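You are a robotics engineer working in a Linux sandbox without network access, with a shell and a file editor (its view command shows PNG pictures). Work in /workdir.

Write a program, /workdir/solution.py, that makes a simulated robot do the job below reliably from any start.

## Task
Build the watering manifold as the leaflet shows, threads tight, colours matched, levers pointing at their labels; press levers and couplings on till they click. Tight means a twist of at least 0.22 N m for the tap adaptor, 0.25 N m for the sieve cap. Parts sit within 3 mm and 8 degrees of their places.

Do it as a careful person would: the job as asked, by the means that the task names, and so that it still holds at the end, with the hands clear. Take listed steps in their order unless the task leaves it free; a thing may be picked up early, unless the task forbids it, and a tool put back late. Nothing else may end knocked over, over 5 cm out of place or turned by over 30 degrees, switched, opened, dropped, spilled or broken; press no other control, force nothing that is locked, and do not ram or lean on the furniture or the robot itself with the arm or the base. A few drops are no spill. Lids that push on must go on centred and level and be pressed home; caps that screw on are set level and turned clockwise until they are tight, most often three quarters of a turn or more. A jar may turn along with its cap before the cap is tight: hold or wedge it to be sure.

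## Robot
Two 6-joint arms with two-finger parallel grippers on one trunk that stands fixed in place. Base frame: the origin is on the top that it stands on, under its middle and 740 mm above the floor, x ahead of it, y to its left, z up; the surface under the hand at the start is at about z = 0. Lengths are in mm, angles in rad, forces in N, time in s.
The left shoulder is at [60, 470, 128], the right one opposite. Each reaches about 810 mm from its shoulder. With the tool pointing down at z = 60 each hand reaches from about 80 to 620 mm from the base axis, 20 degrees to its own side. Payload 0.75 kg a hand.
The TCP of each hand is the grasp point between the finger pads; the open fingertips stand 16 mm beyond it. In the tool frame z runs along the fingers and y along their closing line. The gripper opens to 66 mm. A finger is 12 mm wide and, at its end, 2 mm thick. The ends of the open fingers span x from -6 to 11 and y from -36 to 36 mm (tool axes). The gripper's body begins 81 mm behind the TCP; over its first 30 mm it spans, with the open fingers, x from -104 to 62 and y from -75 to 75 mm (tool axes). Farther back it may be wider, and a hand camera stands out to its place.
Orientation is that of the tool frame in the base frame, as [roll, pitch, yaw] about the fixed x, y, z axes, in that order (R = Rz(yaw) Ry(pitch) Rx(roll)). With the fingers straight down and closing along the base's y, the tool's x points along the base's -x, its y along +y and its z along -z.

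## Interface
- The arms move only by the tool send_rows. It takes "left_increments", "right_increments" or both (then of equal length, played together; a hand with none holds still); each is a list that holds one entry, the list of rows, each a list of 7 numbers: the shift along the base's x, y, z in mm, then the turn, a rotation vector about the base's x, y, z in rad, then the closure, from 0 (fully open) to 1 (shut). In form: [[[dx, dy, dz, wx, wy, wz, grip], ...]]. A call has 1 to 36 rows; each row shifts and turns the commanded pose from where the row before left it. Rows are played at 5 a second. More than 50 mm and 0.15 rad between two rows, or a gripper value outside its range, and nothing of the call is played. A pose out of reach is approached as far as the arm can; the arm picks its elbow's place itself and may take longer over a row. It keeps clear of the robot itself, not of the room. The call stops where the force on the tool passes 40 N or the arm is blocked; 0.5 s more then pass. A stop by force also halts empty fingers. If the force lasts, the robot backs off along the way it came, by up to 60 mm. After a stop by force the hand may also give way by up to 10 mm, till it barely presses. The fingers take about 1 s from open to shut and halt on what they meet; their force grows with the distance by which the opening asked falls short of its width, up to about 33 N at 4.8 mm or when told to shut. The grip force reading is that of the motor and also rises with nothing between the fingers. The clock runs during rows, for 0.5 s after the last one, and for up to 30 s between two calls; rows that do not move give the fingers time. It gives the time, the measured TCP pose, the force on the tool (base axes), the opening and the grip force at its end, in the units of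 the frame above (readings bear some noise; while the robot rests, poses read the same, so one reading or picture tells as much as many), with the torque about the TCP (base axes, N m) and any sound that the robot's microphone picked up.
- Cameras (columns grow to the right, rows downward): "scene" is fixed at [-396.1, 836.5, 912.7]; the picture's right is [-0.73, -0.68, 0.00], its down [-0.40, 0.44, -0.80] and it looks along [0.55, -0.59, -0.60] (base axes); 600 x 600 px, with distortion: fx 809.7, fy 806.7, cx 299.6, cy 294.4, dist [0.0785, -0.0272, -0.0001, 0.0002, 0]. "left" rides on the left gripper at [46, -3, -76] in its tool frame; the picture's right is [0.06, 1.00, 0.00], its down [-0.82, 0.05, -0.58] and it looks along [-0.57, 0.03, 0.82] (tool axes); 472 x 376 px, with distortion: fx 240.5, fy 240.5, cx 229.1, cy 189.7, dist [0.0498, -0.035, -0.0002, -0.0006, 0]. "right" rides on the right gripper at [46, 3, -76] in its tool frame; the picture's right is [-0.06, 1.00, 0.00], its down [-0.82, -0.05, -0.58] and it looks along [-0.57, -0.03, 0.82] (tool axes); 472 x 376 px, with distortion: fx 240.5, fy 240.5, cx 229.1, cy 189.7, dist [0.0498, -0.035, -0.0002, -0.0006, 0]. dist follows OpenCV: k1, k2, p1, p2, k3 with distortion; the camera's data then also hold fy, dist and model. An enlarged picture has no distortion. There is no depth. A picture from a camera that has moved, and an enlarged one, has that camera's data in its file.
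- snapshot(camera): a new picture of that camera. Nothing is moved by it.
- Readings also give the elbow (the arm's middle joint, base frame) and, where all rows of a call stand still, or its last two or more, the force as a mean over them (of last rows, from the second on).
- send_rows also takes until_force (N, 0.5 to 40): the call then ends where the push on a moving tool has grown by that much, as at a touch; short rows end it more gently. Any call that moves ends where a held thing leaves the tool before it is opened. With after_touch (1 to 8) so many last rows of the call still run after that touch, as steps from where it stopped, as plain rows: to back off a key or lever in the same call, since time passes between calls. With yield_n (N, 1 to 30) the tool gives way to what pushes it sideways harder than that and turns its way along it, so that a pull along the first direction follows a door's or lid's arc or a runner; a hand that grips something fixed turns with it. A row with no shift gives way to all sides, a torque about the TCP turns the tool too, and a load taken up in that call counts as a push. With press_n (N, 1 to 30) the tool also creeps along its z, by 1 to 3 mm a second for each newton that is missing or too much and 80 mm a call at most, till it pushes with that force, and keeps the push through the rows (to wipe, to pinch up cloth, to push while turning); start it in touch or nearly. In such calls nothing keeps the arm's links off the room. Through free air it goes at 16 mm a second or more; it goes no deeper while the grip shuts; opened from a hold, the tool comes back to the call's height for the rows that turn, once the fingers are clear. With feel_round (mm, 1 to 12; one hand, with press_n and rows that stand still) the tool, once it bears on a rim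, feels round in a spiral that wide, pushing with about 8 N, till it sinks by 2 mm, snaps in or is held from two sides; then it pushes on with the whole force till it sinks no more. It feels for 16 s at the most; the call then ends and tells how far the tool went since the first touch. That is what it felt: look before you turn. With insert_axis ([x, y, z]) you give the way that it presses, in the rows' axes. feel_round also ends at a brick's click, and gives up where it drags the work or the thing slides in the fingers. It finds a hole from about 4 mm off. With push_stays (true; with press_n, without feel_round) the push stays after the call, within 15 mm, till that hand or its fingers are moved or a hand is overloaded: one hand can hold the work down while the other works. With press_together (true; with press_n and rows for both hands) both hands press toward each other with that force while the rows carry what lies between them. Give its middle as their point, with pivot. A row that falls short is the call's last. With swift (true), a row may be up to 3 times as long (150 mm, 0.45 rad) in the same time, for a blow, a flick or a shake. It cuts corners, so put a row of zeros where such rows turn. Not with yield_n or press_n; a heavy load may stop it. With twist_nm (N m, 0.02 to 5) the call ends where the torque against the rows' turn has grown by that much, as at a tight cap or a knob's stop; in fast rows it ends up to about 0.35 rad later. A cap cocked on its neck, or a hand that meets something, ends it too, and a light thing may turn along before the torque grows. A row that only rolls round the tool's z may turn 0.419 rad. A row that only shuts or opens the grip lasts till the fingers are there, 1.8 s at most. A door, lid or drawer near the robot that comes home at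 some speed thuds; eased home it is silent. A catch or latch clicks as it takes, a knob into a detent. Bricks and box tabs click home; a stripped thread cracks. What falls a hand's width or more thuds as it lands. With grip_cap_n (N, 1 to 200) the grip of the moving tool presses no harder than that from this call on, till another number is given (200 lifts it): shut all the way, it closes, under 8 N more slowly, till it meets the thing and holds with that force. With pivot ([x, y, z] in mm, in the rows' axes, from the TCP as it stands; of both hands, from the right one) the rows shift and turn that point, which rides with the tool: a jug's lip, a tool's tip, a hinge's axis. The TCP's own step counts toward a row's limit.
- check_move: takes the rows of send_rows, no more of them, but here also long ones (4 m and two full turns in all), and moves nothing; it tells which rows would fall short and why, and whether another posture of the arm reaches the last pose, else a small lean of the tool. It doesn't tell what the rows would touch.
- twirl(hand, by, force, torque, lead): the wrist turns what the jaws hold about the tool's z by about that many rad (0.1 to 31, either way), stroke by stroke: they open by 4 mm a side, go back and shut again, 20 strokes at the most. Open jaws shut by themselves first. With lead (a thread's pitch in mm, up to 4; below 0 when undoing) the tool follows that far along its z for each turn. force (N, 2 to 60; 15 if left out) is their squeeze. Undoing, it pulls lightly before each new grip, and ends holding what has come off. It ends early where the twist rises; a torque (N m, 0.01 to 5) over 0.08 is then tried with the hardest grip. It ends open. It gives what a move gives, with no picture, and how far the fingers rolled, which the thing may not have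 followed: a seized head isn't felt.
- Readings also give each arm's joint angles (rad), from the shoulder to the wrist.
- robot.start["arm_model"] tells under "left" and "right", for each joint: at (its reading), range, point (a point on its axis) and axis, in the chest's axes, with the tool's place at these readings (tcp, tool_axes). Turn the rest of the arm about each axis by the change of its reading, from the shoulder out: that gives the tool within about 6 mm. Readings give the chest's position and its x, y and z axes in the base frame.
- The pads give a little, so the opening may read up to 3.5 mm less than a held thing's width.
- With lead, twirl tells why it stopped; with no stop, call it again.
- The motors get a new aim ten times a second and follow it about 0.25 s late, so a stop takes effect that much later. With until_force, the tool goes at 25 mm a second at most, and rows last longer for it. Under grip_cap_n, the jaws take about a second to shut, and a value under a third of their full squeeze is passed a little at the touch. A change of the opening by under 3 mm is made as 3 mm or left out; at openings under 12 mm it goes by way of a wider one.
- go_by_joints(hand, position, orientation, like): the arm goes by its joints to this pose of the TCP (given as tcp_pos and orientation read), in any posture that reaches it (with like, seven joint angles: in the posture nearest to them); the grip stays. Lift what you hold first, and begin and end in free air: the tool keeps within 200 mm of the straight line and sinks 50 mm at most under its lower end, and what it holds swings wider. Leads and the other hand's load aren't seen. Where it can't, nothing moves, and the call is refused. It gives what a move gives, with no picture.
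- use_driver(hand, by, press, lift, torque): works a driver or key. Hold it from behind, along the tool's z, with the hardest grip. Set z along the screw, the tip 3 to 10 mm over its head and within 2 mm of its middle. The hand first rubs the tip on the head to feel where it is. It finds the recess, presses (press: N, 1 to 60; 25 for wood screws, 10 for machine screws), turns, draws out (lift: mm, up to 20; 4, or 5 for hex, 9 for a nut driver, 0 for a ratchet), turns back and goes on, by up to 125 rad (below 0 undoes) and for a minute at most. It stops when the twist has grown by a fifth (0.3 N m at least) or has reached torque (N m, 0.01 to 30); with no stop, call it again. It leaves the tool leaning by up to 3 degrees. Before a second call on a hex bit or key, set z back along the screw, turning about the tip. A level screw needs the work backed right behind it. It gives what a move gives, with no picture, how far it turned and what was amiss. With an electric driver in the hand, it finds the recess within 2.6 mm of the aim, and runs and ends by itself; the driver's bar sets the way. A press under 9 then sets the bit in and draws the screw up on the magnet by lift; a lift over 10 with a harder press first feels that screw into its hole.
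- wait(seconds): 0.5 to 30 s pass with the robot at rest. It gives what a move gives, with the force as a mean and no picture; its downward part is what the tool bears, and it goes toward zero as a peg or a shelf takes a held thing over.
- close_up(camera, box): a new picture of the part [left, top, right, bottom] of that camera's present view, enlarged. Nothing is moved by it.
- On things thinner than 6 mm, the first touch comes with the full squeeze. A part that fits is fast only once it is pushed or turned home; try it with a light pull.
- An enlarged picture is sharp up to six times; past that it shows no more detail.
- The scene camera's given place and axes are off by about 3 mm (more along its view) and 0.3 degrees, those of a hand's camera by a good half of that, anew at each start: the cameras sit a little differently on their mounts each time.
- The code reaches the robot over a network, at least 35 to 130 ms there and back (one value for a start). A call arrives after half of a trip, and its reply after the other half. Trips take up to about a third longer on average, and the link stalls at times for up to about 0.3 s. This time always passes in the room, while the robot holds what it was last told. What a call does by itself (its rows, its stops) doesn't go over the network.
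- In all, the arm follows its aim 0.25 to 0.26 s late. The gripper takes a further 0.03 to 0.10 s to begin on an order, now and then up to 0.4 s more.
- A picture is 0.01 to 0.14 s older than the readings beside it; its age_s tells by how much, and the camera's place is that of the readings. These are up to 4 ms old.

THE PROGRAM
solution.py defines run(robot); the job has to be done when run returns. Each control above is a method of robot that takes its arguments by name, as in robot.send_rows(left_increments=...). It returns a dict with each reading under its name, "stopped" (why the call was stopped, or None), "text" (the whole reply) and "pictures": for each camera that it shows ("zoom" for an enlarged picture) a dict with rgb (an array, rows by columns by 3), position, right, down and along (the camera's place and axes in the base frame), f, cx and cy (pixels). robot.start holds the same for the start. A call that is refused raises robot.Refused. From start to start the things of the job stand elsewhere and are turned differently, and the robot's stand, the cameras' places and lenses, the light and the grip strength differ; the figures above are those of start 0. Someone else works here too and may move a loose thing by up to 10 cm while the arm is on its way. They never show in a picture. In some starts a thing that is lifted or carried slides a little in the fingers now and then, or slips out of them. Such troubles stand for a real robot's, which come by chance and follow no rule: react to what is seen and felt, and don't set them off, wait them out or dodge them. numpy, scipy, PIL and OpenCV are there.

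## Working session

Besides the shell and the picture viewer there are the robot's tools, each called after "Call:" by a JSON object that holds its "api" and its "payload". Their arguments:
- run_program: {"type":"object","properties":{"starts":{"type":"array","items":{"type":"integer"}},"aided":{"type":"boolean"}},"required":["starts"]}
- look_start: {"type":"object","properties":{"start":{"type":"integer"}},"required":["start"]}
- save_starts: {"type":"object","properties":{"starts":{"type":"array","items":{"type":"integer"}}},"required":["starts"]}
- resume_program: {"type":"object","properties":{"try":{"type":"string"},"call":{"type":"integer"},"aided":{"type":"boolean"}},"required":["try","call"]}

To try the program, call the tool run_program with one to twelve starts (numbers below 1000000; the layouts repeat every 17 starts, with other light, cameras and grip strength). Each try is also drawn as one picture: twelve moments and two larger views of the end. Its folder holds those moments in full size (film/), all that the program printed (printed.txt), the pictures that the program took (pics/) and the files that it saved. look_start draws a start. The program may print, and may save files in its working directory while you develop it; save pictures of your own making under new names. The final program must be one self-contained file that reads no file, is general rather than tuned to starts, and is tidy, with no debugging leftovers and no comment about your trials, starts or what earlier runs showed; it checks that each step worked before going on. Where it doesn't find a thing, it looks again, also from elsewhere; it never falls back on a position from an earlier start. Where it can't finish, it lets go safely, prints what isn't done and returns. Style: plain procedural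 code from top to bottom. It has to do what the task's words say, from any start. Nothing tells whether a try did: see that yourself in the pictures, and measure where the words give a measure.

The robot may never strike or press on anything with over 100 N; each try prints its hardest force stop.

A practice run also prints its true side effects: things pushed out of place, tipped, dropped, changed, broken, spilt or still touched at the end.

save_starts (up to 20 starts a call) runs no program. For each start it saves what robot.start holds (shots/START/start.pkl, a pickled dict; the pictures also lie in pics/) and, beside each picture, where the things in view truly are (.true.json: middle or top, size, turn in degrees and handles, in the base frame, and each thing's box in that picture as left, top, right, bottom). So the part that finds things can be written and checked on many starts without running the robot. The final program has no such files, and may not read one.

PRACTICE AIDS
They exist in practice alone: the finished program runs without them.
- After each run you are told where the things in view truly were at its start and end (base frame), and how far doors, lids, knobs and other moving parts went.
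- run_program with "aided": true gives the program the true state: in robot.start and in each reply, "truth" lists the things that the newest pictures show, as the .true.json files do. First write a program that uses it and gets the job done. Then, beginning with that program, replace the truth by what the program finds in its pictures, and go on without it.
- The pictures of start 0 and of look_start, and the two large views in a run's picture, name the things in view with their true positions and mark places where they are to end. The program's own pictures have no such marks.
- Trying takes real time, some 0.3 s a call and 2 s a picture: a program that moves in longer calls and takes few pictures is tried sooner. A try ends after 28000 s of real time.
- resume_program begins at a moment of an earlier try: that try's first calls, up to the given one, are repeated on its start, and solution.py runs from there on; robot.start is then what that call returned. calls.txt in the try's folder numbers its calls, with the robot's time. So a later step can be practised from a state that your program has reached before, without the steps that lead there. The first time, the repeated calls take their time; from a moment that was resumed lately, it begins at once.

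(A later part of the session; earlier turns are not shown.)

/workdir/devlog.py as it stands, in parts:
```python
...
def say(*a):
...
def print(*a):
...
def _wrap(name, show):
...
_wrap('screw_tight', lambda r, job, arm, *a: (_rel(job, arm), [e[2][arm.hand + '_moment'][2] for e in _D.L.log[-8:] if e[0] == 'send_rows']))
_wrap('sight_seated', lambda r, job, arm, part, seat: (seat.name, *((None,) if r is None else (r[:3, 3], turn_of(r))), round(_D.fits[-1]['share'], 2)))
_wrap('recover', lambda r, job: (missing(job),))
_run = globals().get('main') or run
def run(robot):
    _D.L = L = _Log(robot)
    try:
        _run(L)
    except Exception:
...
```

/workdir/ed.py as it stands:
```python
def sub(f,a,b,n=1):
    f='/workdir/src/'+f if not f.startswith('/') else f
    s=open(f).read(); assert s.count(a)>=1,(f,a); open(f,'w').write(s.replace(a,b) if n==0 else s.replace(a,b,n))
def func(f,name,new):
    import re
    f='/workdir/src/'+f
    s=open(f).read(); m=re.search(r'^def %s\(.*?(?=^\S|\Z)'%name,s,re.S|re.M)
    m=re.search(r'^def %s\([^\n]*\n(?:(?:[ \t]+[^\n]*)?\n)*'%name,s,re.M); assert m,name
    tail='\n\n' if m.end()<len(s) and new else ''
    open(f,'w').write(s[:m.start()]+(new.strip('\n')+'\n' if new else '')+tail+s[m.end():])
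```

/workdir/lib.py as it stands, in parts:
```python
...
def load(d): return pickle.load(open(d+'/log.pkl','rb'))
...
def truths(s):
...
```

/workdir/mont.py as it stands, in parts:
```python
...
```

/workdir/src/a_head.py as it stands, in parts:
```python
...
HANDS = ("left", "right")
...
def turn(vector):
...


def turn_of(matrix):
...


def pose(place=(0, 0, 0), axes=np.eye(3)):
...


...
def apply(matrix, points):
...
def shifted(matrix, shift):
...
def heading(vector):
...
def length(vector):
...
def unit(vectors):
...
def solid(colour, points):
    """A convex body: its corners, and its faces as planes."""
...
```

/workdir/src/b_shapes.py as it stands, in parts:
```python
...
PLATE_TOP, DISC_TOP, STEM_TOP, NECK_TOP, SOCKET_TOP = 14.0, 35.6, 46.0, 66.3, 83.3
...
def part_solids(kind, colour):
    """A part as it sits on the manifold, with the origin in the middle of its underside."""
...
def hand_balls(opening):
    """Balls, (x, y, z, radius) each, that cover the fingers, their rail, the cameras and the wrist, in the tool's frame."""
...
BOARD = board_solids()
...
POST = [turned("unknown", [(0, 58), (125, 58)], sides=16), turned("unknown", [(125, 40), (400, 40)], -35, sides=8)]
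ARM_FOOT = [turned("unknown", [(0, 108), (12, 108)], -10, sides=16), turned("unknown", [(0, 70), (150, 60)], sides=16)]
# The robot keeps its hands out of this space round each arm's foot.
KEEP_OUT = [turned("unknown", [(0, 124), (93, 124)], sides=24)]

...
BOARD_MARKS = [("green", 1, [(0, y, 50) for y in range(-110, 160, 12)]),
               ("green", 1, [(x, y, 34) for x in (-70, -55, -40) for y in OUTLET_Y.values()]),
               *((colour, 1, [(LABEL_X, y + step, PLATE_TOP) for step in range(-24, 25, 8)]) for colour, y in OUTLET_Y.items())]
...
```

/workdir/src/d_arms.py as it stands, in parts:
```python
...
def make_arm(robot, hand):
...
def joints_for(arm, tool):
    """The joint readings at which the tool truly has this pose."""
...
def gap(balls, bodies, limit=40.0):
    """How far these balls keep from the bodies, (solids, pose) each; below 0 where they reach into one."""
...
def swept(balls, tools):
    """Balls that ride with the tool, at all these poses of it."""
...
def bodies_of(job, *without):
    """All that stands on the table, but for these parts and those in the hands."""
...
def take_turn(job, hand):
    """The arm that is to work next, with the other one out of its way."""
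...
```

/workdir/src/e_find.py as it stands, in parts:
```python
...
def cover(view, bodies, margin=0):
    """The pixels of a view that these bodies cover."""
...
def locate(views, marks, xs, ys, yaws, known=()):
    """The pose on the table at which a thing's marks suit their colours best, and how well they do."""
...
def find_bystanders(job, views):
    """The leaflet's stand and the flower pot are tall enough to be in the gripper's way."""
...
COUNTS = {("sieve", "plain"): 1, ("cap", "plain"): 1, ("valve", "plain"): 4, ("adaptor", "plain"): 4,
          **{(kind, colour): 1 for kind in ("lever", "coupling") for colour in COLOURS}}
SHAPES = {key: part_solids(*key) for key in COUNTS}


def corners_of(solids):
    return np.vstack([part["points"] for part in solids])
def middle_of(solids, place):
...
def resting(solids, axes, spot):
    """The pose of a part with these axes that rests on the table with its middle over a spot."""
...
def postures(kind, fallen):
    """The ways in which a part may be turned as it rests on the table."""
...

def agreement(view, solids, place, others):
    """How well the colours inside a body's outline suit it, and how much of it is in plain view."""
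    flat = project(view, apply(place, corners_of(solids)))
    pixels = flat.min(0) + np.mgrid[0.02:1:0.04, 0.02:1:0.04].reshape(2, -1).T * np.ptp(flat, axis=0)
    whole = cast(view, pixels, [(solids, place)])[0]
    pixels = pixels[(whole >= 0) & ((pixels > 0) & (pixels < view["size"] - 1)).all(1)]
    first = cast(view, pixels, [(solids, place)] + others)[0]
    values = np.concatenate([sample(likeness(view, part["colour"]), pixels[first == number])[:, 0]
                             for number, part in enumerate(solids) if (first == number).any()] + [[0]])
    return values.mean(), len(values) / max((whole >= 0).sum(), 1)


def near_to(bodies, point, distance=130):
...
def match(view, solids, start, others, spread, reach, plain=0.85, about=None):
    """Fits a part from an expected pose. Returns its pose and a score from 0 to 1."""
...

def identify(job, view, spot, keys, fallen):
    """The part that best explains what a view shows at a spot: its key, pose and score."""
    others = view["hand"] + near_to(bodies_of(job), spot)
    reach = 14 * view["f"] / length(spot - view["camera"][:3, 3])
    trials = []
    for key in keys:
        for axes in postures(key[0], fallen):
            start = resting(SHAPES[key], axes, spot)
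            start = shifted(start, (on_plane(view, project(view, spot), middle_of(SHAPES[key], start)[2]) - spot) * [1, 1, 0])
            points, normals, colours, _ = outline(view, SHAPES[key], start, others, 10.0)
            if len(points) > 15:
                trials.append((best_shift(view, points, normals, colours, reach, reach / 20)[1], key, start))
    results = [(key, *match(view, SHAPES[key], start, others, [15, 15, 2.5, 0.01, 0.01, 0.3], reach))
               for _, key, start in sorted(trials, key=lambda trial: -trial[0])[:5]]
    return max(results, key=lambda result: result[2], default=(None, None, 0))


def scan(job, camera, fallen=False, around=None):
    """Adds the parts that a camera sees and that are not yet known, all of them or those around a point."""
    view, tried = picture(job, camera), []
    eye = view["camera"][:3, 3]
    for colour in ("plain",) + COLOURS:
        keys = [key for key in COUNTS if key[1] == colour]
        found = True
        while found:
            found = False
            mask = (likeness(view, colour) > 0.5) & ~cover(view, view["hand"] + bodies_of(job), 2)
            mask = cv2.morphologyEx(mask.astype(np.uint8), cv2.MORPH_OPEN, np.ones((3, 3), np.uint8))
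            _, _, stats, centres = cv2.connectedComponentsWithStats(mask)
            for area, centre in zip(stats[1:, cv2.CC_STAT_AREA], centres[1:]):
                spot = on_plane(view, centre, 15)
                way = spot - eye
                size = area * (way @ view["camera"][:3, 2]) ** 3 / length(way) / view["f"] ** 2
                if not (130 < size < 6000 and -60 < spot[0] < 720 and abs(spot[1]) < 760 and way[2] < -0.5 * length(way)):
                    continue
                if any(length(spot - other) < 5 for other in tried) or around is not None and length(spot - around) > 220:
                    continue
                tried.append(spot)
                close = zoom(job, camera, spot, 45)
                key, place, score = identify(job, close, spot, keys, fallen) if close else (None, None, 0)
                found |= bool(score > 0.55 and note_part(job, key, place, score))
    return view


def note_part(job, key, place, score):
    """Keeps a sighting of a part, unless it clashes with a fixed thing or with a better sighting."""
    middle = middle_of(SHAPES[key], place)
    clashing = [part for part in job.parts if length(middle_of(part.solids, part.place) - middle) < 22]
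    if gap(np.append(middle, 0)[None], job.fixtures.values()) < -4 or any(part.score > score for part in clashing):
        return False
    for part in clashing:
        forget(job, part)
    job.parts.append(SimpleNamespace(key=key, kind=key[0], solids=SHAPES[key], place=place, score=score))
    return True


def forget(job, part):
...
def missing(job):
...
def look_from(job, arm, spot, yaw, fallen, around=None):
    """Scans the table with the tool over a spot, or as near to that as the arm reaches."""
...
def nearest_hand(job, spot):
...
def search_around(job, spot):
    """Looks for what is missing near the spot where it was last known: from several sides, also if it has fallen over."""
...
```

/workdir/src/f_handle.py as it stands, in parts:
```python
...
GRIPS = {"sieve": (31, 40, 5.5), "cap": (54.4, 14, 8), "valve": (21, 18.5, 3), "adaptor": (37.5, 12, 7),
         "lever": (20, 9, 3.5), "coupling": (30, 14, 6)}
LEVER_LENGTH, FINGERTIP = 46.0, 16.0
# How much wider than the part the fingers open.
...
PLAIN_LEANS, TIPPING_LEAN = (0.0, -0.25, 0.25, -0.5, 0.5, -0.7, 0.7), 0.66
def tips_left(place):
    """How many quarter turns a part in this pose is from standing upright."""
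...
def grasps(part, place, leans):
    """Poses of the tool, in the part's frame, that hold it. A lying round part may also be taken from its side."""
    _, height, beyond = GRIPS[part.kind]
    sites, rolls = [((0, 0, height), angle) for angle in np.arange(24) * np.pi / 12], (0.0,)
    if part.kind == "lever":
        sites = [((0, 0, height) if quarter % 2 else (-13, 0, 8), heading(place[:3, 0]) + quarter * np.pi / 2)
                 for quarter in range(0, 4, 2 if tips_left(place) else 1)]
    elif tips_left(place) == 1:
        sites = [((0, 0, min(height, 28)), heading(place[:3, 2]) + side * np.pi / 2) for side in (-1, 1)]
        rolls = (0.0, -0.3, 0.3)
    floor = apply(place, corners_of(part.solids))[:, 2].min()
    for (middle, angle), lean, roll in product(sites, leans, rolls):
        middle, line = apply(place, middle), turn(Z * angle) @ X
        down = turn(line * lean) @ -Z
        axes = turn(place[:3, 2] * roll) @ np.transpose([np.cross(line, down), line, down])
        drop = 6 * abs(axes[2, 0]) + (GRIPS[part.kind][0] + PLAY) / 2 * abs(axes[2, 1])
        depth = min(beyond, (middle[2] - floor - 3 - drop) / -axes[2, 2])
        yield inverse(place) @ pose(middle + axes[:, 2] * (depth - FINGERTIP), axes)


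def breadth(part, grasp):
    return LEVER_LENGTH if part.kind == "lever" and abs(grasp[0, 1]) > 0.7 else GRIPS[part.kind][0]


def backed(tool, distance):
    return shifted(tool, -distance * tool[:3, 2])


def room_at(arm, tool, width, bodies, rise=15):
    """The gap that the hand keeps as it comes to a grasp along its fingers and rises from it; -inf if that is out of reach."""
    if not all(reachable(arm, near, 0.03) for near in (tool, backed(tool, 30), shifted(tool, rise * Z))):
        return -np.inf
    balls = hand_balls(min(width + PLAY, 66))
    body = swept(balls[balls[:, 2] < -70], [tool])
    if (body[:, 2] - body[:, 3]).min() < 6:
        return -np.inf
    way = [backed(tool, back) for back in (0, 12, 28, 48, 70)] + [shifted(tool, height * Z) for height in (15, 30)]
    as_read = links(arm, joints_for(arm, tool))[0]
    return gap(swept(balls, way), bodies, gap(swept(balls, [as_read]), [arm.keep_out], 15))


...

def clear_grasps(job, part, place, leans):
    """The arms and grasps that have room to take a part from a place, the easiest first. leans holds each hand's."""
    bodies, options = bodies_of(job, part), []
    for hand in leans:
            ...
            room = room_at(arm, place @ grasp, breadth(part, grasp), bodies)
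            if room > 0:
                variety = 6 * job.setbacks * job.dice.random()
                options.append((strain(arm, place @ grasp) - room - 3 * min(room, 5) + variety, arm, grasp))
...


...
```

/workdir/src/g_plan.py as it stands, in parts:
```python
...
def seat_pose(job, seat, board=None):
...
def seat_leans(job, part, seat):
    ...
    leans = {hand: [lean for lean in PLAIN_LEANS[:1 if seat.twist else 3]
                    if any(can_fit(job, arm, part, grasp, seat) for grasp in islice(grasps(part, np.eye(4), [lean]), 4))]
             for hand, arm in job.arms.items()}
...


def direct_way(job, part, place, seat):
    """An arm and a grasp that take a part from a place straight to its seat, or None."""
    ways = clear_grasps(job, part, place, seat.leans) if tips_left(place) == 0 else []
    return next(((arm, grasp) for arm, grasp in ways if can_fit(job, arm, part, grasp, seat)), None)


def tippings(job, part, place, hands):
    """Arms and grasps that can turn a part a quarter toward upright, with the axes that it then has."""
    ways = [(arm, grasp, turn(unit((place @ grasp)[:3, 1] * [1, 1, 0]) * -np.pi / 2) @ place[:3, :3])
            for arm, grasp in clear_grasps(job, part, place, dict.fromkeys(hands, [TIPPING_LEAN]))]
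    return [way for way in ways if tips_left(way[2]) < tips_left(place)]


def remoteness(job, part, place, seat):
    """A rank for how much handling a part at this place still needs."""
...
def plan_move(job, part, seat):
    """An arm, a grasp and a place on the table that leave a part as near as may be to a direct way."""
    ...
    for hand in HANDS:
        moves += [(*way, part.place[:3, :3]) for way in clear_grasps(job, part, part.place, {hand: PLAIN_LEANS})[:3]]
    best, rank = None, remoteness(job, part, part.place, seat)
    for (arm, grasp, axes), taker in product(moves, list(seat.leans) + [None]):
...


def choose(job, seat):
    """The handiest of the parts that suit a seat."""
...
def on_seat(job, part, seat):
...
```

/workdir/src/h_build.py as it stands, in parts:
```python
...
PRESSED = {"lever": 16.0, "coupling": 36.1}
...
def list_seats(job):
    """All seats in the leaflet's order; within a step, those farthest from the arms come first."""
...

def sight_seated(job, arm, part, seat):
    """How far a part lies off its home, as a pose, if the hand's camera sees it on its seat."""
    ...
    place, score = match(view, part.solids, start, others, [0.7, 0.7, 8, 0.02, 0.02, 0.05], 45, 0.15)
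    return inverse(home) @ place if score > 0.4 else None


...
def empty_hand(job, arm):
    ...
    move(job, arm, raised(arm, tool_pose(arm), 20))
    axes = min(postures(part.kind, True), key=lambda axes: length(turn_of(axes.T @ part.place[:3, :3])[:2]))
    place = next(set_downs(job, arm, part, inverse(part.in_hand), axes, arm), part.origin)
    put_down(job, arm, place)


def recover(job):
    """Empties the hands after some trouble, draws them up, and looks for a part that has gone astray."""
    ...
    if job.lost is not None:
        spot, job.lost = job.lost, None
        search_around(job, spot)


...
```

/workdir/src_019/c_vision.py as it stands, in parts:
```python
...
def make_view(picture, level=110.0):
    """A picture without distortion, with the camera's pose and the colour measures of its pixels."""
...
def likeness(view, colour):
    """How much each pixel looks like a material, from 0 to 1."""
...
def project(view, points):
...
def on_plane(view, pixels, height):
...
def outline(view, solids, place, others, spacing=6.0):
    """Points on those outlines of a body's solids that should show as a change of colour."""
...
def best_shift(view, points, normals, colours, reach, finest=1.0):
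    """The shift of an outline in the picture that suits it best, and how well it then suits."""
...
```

```bash
cd /workdir && export OMP_NUM_THREADS=1 && diff <(cat src_019/*.py) <(cat src/*.py) | grep -c '^>' ; grep -n "least_room\|2\.5 and\|arm.push > 30" src/*.py | cut -c1-150; cat > p2.py <<'EOF'
from lib import *
import lib,sys,time
lib.search_everywhere=lambda *a:None
def fake(s,jitter=0):
    st=pickle.load(open(f'shots/{s}/start.pkl','rb'));robot=SimpleNamespace(start=st,go_by_joints=lambda **k:st)
    arms={h:make_arm(robot,h) for h in HANDS}
    fixtures = {"post": (POST, pose()), **{hand: (ARM_FOOT, pose(arm.shoulder * [1, 1, 0])) for hand, arm in arms.items()}}
    job=SimpleNamespace(robot=robot,arms=arms,fixtures=fixtures,parts=[],needed=dict(COUNTS),lost=None,setbacks=0,dice=np.random.default_rng(1))
    v=make_view(st['pictures']['scene']);v['hand']=[]
    pl,sc=locate([v],BOARD_MARKS,np.arange(290,380,3),np.arange(-160,100,3),[0.]);fixtures['board']=(BOARD,pl)
    find_bystanders(job,[v])
    rng=np.random.default_rng(jitter)
    if jitter:
        for a in arms.values(): a.errors[:6]=rng.normal(0,1,6)*[.012,.005,.005,.04,.03,.05]
    for t in truths(s):
        w=t['name'].split();kind=w[-1];key=(kind,w[0] if kind in PRESSED else 'plain')
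        if key not in COUNTS: continue
        ax=turn(Z*np.radians(t['yaw']+(rng.uniform(0,360) if jitter else 0)))
        if kind=='coupling': ax=ax@turn(Y*np.pi/2)
        if kind=='lever': ax=ax@turn(Z*np.pi/2)
        note_part(job,key,resting(SHAPES[key],ax,np.array(t['centre'])),1.)
    return job
def plan(job,verbose):
    n=0
    for seat in list_seats(job):
        t=time.time();o=[seat.name]
        try:
            if not any(p.key==seat.key for p in job.parts): o+=['(absent)'];part=SimpleNamespace(solids=SHAPES[seat.key])
            else:
                part=choose(job,seat);o+=[part.place[:2,3].round(),{h[0]:v for h,v in seat.leans.items()}]
                for k in range(6):
                    w=direct_way(job,part,part.place,seat);n+=1
                    if w: o+=['direct',w[0].hand];break
                    arm,g,pl=plan_move(job,part,seat);part.place=pl;o+=[arm.hand,pl[:2,3].round(),tips_left(pl)]
                if verbose or k>2 or time.time()-t>8: print('  ',*o,'%.1fs'%(time.time()-t))
        except Trouble as e: print('   FAIL',*o,e,'%.1fs'%(time.time()-t))
        forget(job,part);job.needed[seat.key]-=1
        solids, board = job.fixtures["board"]
        job.fixtures["board"] = (solids + [solid(body["colour"], body["points"] + (*seat.spot, seat.home)) for body in part.solids], board)
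    return n
if __name__=='__main__':
  for d in sys.argv[2:]:
    job=fake(int(d),int(sys.argv[1]));t=time.time();print(d,job.fixtures['board'][1][:3,3],missing(job),flush=True)
    print('   picks',plan(job,len(sys.argv)==3),'%.0fs'%(time.time()-t),flush=True)
EOF
(python3 p2.py 0 0 1 2 3 4 5 6 7 > /tmp/a.txt 2>&1 &  python3 p2.py 0 8 9 10 11 12 13 14 15 16 > /tmp/b.txt 2>&1; wait); cat /tmp/a.txt /tmp/b.txt | cut -c1-220
```

```text
62
src/g_plan.py:9:def seating(job, arm, part, grasp, seat, least_room=0.0):
src/g_plan.py:16:        if room > least_room:
src/h_build.py:87:        if job.clicked or arm.push > 30:
src/h_build.py:159:            if length(miss[:2, 3]) < 2 and -3 < miss[2, 3] < 2.5 and length(turn_of(miss)[:3 if part.kind == "lever" else 2]) < 0.1
0 [353. -82.   0.] [('cap', 'plain'), ('lever', 'orange')]
   picks 26 10s
1 [356. -88.   0.] [('cap', 'plain'), ('lever', 'orange')]
   picks 23 8s
2 [ 299. -160.    0.] [('cap', 'plain'), ('lever', 'orange')]
   picks 27 11s
3 [ 311. -133.    0.] [('cap', 'plain'), ('lever', 'blue')]
   picks 25 11s
4 [ 308. -136.    0.] [('cap', 'plain'), ('lever', 'orange')]
   picks 28 12s
5 [359.   8.   0.] [('sieve', 'plain'), ('cap', 'plain')]
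   FAIL lever of the blue outlet [ 191. -429.] {'l': [0.0, -0.25, 0.25], 'r': [0.0, -0.25, 0.25]} no way is clear to take the lever 0.1s
   picks 24 10s
6 [353.  62.   0.] [('cap', 'plain'), ('coupling', 'red')]
   picks 22 8s
7 [314.  59.   0.] [('cap', 'plain'), ('lever', 'orange')]
   picks 26 12s
8 [353.   8.   0.] [('cap', 'plain'), ('coupling', 'red')]
   picks 22 8s
9 [362. -97.   0.] [('cap', 'plain'), ('lever', 'orange')]
   picks 25 10s
10 [359. -37.   0.] [('cap', 'plain'), ('coupling', 'blue')]
   picks 22 9s
11 [356.   5.   0.] [('cap', 'plain'), ('lever', 'orange')]
   picks 27 10s
12 [356.   8.   0.] [('cap', 'plain'), ('lever', 'red')]
   picks 25 11s
13 [362.   2.   0.] [('cap', 'plain'), ('lever', 'orange')]
   picks 24 9s
14 [356.  98.   0.] [('cap', 'plain'), ('lever', 'orange')]
   picks 24 11s
15 [305.  11.   0.] [('cap', 'plain'), ('adaptor', 'plain')]
   picks 22 11s
16 [302. -22.   0.] [('cap', 'plain'), ('lever', 'orange')]
   picks 24 13s
```

```bash
cd /workdir && export OMP_NUM_THREADS=1 && python3 -c "
from p2 import *
job=fake(5);part=[p for p in job.parts if p.key==('lever','blue')][0];arm=job.arms['right'];print(part.place, [t for t in truths(5) if 'blue tap' in t['name']])
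B=bodies_of(job,part)
for g in grasps(part,part.place,PLAIN_LEANS):
    T=part.place@g;w=breadth(part,g);b=hand_balls(w+12)
    print(w,T[:3,3],T[:3,2],joints_for(arm,T),'%.1f'%room_at(arm,T,w,B),'%.1f'%gap(swept(b,[T]),[arm.keep_out]))
"; grep -A3 "===== lever of the blue" runs/019_start5/say.txt | cut -c1-200
```

```text
[[  -0.999   -0.052    0.     191.018]
 [   0.052   -0.999    0.    -429.32 ]
 [   0.       0.       1.      -0.   ]
 [   0.       0.       0.       1.   ]] [{'name': 'blue tap lever', 'centre': [204.0, -430.0, 8.0], 'size': [20.0, 46.0, 16.0], 'yaw': 87.0, 'tilt': 0, 'foot_top_z': [0.0, 16.0]}]
46.0 [ 204.  -430.    20.5] [ 0.  0. -1.] [ 0.272 -0.423  2.75   0.     0.815 -1.246] -32.2 -32.2
46.0 [ 203.838 -433.088   20.111] [ 0.013  0.247 -0.969] [-0.087 -0.429  2.785  0.344  0.824 -1.844] -36.5 -36.5
46.0 [ 204.162 -426.912   20.111] [-0.013 -0.247 -0.969] [ 0.563 -0.301  2.688 -0.257  0.917 -0.782] -26.0 -26.0
46.0 [ 203.659 -436.502   19.918] [ 0.025  0.479 -0.878] [-0.42  -0.302  2.783  0.586  0.943 -2.356] -38.9 -38.9
46.0 [ 204.341 -423.498   19.918] [-0.025 -0.479 -0.878] [ 0.761 -0.12   2.606 -0.386  1.067 -0.499] -18.7 -18.7
46.0 [ 203.511 -439.339   19.103] [ 0.034  0.643 -0.765] [-0.62  -0.129  2.757  0.676  1.052 -2.645] -40.0 -40.0
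46.0 [ 204.489 -420.661   19.103] [-0.034 -0.643 -0.765] [ 0.867  0.044  2.532 -0.434  1.191 -0.358] -11.5 -11.5
20 [ 191.018 -429.32    21.5  ] [ 0.  0. -1.] [ 0.302 -0.482  2.784  0.     0.84  -2.787] -32.1 -25.1
20 [ 194.106 -429.481   21.111] [-0.247  0.013 -0.969] [ 0.205 -0.255  2.643  0.075  0.997 -2.933] -inf -10.6
20 [ 187.93  -429.158   21.111] [ 0.247 -0.013 -0.969] [ 0.506 -0.71   2.924 -0.199  0.724 -2.447] -inf -38.6
20 [ 197.002 -429.633   19.97 ] [-0.479  0.025 -0.878] [ 0.152 -0.037  2.506  0.106  1.165 -3.004] -inf 2.3
20 [ 185.033 -429.006   19.97 ] [ 0.479 -0.025 -0.878] [ 1.003 -0.873  3.052 -0.619  0.802 -1.684] -inf -50.2
20 [ 199.516 -429.765   19.103] [-0.643  0.034 -0.765] [ 0.125  0.13   2.401  0.118  1.305 -3.037] -inf 3.0
20 [ 182.52  -428.874   19.103] [ 0.643 -0.034 -0.765] [ 1.694 -0.735  3.124 -0.809  1.069 -0.876] -inf -58.0
46.0 [ 204.  -430.    20.5] [ 0.  0. -1.] [ 0.272 -0.423  2.75   0.     0.815  1.895] -35.5 -35.5
46.0 [ 204.162 -426.912   20.111] [-0.013 -0.247 -0.969] [ 0.563 -0.301  2.688 -0.257  0.917  2.36 ] -29.5 -29.5
46.0 [ 203.838 -433.088   20.111] [ 0.013  0.247 -0.969] [-0.087 -0.429  2.785  0.344  0.824  1.297] -38.0 -38.0
46.0 [ 204.341 -423.498   19.918] [-0.025 -0.479 -0.878] [ 0.761 -0.12   2.606 -0.386  1.067  2.643] -22.9 -22.9
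46.0 [ 203.659 -436.502   19.918] [ 0.025  0.479 -0.878] [-0.42  -0.302  2.783  0.586  0.943  0.785] -40.1 -40.1
46.0 [ 204.489 -420.661   19.103] [-0.034 -0.643 -0.765] [ 0.867  0.044  2.532 -0.434  1.191  2.784] -15.7 -15.7
46.0 [ 203.511 -439.339   19.103] [ 0.034  0.643 -0.765] [-0.62  -0.129  2.757  0.676  1.052  0.497] -40.0 -40.0
20 [ 191.018 -429.32    21.5  ] [ 0.  0. -1.] [ 0.302 -0.482  2.784  0.     0.84   0.355] -16.7 -16.7
20 [ 187.93  -429.158   21.111] [ 0.247 -0.013 -0.969] [ 0.506 -0.71   2.924 -0.199  0.724  0.695] -inf -30.4
20 [ 194.106 -429.481   21.111] [-0.247  0.013 -0.969] [ 0.205 -0.255  2.643  0.075  0.997  0.209] -2.5 -2.5
20 [ 185.033 -429.006   19.97 ] [ 0.479 -0.025 -0.878] [ 1.003 -0.873  3.052 -0.619  0.802  1.458] -inf -42.8
20 [ 197.002 -429.633   19.97 ] [-0.479  0.025 -0.878] [ 0.152 -0.037  2.506  0.106  1.165  0.138] -1.0 2.5
20 [ 182.52  -428.874   19.103] [ 0.643 -0.034 -0.765] [ 1.694 -0.735  3.124 -0.809  1.069  2.266] -inf -56.2
20 [ 199.516 -429.765   19.103] [-0.643  0.034 -0.765] [0.125 0.13  2.401 0.118 1.305 0.105] -22.2 3.1
[1083 1312s] choose ===== lever of the blue outlet [ 192.39 -431.63    0.93] {'left': [0.0, -0.25, 0.25], 'right': [0.0, -0.25, 0.25]}
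[1091 1327s] pick right [ 193.65 -431.45    1.56] w 19.1 q [ 0.18 -0.26  2.64  0.12  1.02  0.12]
[1093 1328s] look_in_hand   True [-3.45 -0.67 21.05] [ 0.26 -0.   -0.97] 0.92
[1095 1335s] look_in_hand   True [-4.36  0.05 19.89] [ 0.25 -0.   -0.97] 0.69
```

```bash
cd /workdir && export OMP_NUM_THREADS=1 && cat > e_tmp.py <<'EOF'
from ed import *
sub('b_shapes.py','[(0, 124), (93, 124)]','[(0, 120), (90, 120)]')
sub('f_handle.py','''        sites = [((0, 0, height) if quarter % 2 else (-13, 0, 8), heading(place[:3, 0]) + quarter * np.pi / 2)
                 for quarter in range(0, 4, 2 if tips_left(place) else 1)]
''','''        sites = [(middle, heading(place[:3, 0]) + quarter * np.pi / 2) for quarter in range(0, 4, 2 if tips_left(place) else 1)
                 for middle in ([(0, 0, height), (-24, 0, 8)] if quarter % 2 else [(-13, 0, 8)])]
''')
func('f_handle.py','breadth','''
def breadth(part, grasp):
    """A part's width between the fingers; a lever may also be taken by its ends or by its handle."""
    if part.kind == "lever" and abs(grasp[0, 1]) > 0.7:
        return LEVER_LENGTH
    if part.kind == "lever" and apply(grasp, FINGERTIP * Z)[0] < -14:
        return HANDLE_WIDTH
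    return GRIPS[part.kind][0]
''')
sub('f_handle.py','LEVER_LENGTH, FINGERTIP = 46.0, 16.0','LEVER_LENGTH, HANDLE_WIDTH, FINGERTIP = 46.0, 12.0, 16.0')
sub('f_handle.py','def clear_grasps(job, part, place, leans):','def clear_grasps(job, part, place, leans, least_room=0.0):')
sub('f_handle.py','            if room > 0:\n                variety','            if room > least_room:\n                variety')
sub('g_plan.py','''    """An arm and a grasp that take a part from a place straight to its seat, or None."""
    ways = clear_grasps(job, part, place, seat.leans) if''','''    """An arm and a grasp that take a part from a place straight to its seat, or None. Every other try shuns tight spots."""
    tight = job.setbacks % 2 and not on_seat(job, part, seat)
    ways = clear_grasps(job, part, place, seat.leans, 6.0 * tight) if''')
EOF
python3 e_tmp.py; ./mk.sh; python3 - <<'EOF'
from ed import *
sub('/workdir/p2.py','''        note_part(job,key,resting(SHAPES[key],ax,np.array(t['centre'])),1.)
''','''        note_part(job,key,resting(SHAPES[key],ax,np.array(t['centre'])),1.)
    if jitter>9:
        for p in job.parts:
            for k in range(50):
                m=middle_of(p.solids,p.place);q=m+np.append(rng.uniform(-70,70,2),0)
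                if gap(np.array([(*q[:2],6,25),(*q[:2],30,25)]),bodies_of(job,p))>12 and 137<min(length((q-a.shoulder)[:2]) for a in arms.values())<575 and q[0]>0:
                    p.place=shifted(p.place,q-m);break
''')
EOF
(python3 p2.py 1 0 1 2 3 4 5 6 7 > /tmp/a.txt 2>&1; python3 p2.py 11 0 1 2 3 4 5 6 7 >> /tmp/a.txt 2>&1 ) &  python3 p2.py 1 8 9 10 11 12 13 14 15 16 > /tmp/b.txt 2>&1; python3 p2.py 11 8 9 10 11 12 13 14 15 16 >> /tmp/b.txt 2>&1; wait; cat /tmp/a.txt /tmp/b.txt | cut -c1-220 | grep -v picks | sed 's/\[(.*//'
```

```text
0 [353. -82.   0.] 
1 [356. -88.   0.] 
2 [ 299. -160.    0.] 
3 [ 311. -133.    0.] 
4 [ 308. -136.    0.] 
5 [359.   8.   0.] 
6 [353.  62.   0.] 
7 [314.  59.   0.] 
0 [353. -82.   0.] 
1 [356. -88.   0.] 
2 [ 299. -160.    0.] 
3 [ 311. -133.    0.] 
4 [ 308. -136.    0.] 
5 [359.   8.   0.] 
6 [353.  62.   0.] 
7 [314.  59.   0.] 
8 [353.   8.   0.] 
9 [362. -97.   0.] 
10 [359. -37.   0.] 
11 [356.   5.   0.] 
12 [356.   8.   0.] 
13 [362.   2.   0.] 
14 [356.  98.   0.] 
15 [305.  11.   0.] 
16 [302. -22.   0.] 
8 [353.   8.   0.] 
9 [362. -97.   0.] 
10 [359. -37.   0.] 
11 [356.   5.   0.] 
12 [356.   8.   0.] 
13 [362.   2.   0.] 
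14 [356.  98.   0.] 
15 [305.  11.   0.] 
16 [302. -22.   0.] 
```

```bash
cd /workdir && export OMP_NUM_THREADS=1 && cat > e_tmp.py <<'EOF'
from ed import *
sub('g_plan.py','islice(grasps(part, np.eye(4), [lean]), 4)','islice(grasps(part, np.eye(4), [lean]), 6)')
sub('e_find.py','''def agreement(''','''def levelled(kind, axes):
    """The axes nearest to these with which a part rests on a flat top."""
    up = axes[2]
    side = np.sign(up[1]) * Y if kind == "lever" else unit(up * [1, 1, 0])
    rest = side if side @ up > abs(up[2]) else np.sign(up[2]) * Z
    return axes @ turn(unit(np.cross(rest, up)) * np.arccos(min(rest @ up, 1)))


def agreement(''')
func('e_find.py','identify','''
def identify(job, view, spot, keys, fallen):
    """The part that best explains what a view shows at a spot: its key, pose and score. By the board it may lie askew."""
    others = view["hand"] + near_to(bodies_of(job), spot)
    reach = 14 * view["f"] / length(spot - view["camera"][:3, 3])
    askew = fallen and off_plate(job, spot) < 25
    trials = []
    for key in keys:
        for axes in postures(key[0], fallen):
            start = shifted(resting(SHAPES[key], axes, spot), (spot[2] - PART_MIDDLE) * Z)
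            start = shifted(start, (on_plane(view, project(view, spot), middle_of(SHAPES[key], start)[2]) - spot) * [1, 1, 0])
            points, normals, colours, _ = outline(view, SHAPES[key], start, others, 10.0)
            if len(points) > 15:
                trials.append((best_shift(view, points, normals, colours, reach, reach / 20)[1], key, start))
    best = [trial[1:] for trial in sorted(trials, key=lambda trial: -trial[0])[:9 if fallen else 5]]
    spreads = [[15, 15, 2.5, 0.01, 0.01, 0.3]] + [[15, 15, 8, 0.3, 0.3, 0.3]] * bool(askew)
    results = [(key, *match(view, SHAPES[key], start, others, spread, reach, 0.7 if askew else 0.85))
               for spread in spreads for key, start in best]
    return max(results, key=lambda result: result[2], default=(None, None, 0))
''')
sub('e_find.py','''def identify(''','''def off_plate(job, spot):
    """How far a spot lies beside the board's plate; below 0 over it."""
    return gap(np.array([(*spot[:2], PLATE_TOP / 2, 0)]), [(BOARD[:1], job.fixtures["board"][1])])


def identify(''')
sub('e_find.py','''SHAPES = {key: part_solids(*key) for key in COUNTS}
''','''SHAPES = {key: part_solids(*key) for key in COUNTS}
# About how high a part's middle lies over what it rests on.
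PART_MIDDLE = 15.0
''')
sub('e_find.py','''            mask = (likeness(view, colour) > 0.5) & ~cover(view, view["hand"] + bodies_of(job), 2)
''','''            known = [(solids[1:] if fallen and solids[0] is BOARD[0] else solids, place) for solids, place in bodies_of(job)]
            mask = (likeness(view, colour) > 0.5) & ~cover(view, view["hand"] + known, 2)
''')
sub('e_find.py','''                spot = on_plane(view, centre, 15)
''','''                spot = on_plane(view, centre, PART_MIDDLE + PLATE_TOP)
                if not fallen or off_plate(job, spot) > 0:
                    spot = on_plane(view, centre, PART_MIDDLE)
''')
sub('e_find.py','''    job.parts.append(SimpleNamespace(key=key, kind=key[0], solids=SHAPES[key], place=place, score=score))
    return True
''','''    job.parts.append(make_part(key, place, score))
    return True
''')
sub('e_find.py','''def note_part(''','''def make_part(key, place, score):
    return SimpleNamespace(key=key, kind=key[0], solids=SHAPES[key], place=place, score=score)


def note_part(''')
sub('f_handle.py','''    _, height, beyond = GRIPS[part.kind]
    sites, rolls''','''    _, height, beyond = GRIPS[part.kind]
    place = pose(axes=levelled(part.kind, place[:3, :3]))
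    sites, rolls''')
sub('f_handle.py','''    body = swept(balls[balls[:, 2] < -70], [tool])
    if (body[:, 2] - body[:, 3]).min() < 6:
        return -np.inf
''','''    if (apply(tool, balls[:, :3])[:, 2] - balls[:, 3] < np.where(balls[:, 2] < -70, 6, 0)).any():
        return -np.inf
''')
func('g_plan.py','tippings','''
def tippings(job, part, place, hands):
    """Arms and grasps that can turn a part a quarter toward upright, with the axes that it then has."""
    axes = levelled(part.kind, place[:3, :3])
    ways = [(arm, grasp, turn(unit(axes @ grasp[:3, 1] * [1, 1, 0]) * -np.pi / 2) @ axes)
            for arm, grasp in clear_grasps(job, part, place, dict.fromkeys(hands, [TIPPING_LEAN]))]
    return [way for way in ways if tips_left(way[2]) < tips_left(place)]
''')
sub('g_plan.py','''        moves += [(*way, part.place[:3, :3]) for way in clear_grasps(job, part, part.place, {hand: PLAIN_LEANS})[:3]]
''','''        moves += [(*way, levelled(part.kind, part.place[:3, :3]))
                  for way in clear_grasps(job, part, part.place, {hand: PLAIN_LEANS})[:3]]
''')
sub('h_build.py','''    axes = min(postures(part.kind, True), key=lambda axes: length(turn_of(axes.T @ part.place[:3, :3])[:2]))
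''','''    axes = levelled(part.kind, part.place[:3, :3])
''')
sub('h_build.py','''def recover(job):''','''def search_seat(job, seat):
    """Looks whether a part that has gone astray sits on its seat."""
    home = seat_pose(job, seat)
    arm = take_turn(job, nearest_hand(job, home[:3, 3]))
    yaw = heading(home[:3, 3] - arm.shoulder)
    look_from(job, arm, home[:3, 3] - turn(Z * yaw) @ (70 * X), yaw, False, home[:3, 3])
    for height in (0, seat.entry - seat.home):
        part = make_part(seat.key, shifted(home, height * Z), 1.0)
        miss = sight_seated(job, arm, part, seat, 0.6)
        if miss is not None:
            part.place = home @ miss
            if on_seat(job, part, seat):
                job.parts.append(part)
                return


def recover(job):''')
sub('h_build.py','''        spot, job.lost = job.lost, None
        search_around(job, spot)
''','''        if length((job.lost - seat_pose(job, job.seat)[:3, 3])[:2]) < 60:
            search_seat(job, job.seat)
        search_around(job, job.lost)
        job.lost = None
''')
sub('h_build.py','def sight_seated(job, arm, part, seat):','def sight_seated(job, arm, part, seat, least_score=0.4):')
sub('h_build.py','if score > 0.4 else None','if score > least_score else None')
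sub('/workdir/devlog.py',"lambda r, job, arm, part, seat: (seat.name","lambda r, job, arm, part, seat, *a: (seat.name")
sub('/workdir/devlog.py',"_wrap('recover', lambda r, job: (missing(job),))","""_wrap('recover', lambda r, job: (missing(job),))
_note = note_part
def note_part(job, key, place, score):
    r = _note(job, key, place, score)
    if r and job.seat: say('note_part', key, middle_of(SHAPES[key], place), 'up', place[2, :3], round(score, 2))
    return r""")
EOF
python3 e_tmp.py; ./mk.sh;  sed -n '/^def search_around/,/^def search_every/p' src/e_find.py; (python3 p2.py 12 0 1 2 3 4 5 6 7 > /tmp/a.txt 2>&1 ) &  python3 p2.py 12 8 9 10 11 12 13 14 15 16 > /tmp/b.txt 2>&1; wait; cat /tmp/a.txt /tmp/b.txt | cut -c1-220 | grep -v "^[0-9]" | tr '\n' ' '
```

```text
def search_around(job, spot):
    """Looks for what is missing near the spot where it was last known: from several sides, also if it has fallen over."""
    arm = take_turn(job, nearest_hand(job, spot))
    for swerve, fallen in ((0, False), (1.6, False), (-1.6, False), (0, True), (1.2, True), (-1.2, True)):
        if missing(job):
            yaw = heading(spot - arm.shoulder) + swerve
            look_from(job, arm, spot - turn(Z * yaw) @ (70 * X), yaw, fallen, spot)


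def search_everywhere(job, fallen):
   picks 24 8s    picks 24 8s    picks 28 10s    picks 23 9s    picks 27 12s    picks 25 11s    picks 22 8s    picks 23 11s    picks 24 8s    picks 26 12s    picks 23 8s    picks 26 9s    picks 23 9s    picks 25 9s    picks 23 10s    picks 23 11s    picks 24 11s 
```

```bash
cd /workdir && ls && cat mk.sh && wc -l src/*.py solution.py
```

```text
dev.py
devlog.py
e1.py
e2.py
e3.py
e4.py
e_tmp.py
ed.py
g1.py
g2.pkl
g2.py
g3.py
g4.py
g5.pkl
g5.py
g6.pkl
g6.py
g7.py
gb.pkl
gp.pkl
k1.py
k2.py
k3.py
kin_dev.txt
lib.py
m1.py
m2.py
m3.py
m4.py
m5.py
m6.py
mk.sh
mont.py
p1.py
p2.py
pics
r1.py
runs
s1.py
s2.py
s3.py
s4.py
s5.py
shapes_dev.py
shots
solution.py
src
src_019
start0
startkeys.txt
t.py
t2.py
t3.py
t4.py
t5.py
t6.py
v
#!/bin/bash
cd /workdir; cat src/*.py "$@" devlog.py > solution.py; python3 -c "import solution" && python3 -m pyflakes solution.py 2>/dev/null | grep -v redefinition
    90 src/a_head.py
    94 src/b_shapes.py
   211 src/c_vision.py
   248 src/d_arms.py
   342 src/e_find.py
   214 src/f_handle.py
   106 src/g_plan.py
   286 src/h_build.py
  1678 solution.py
  3269 total
```

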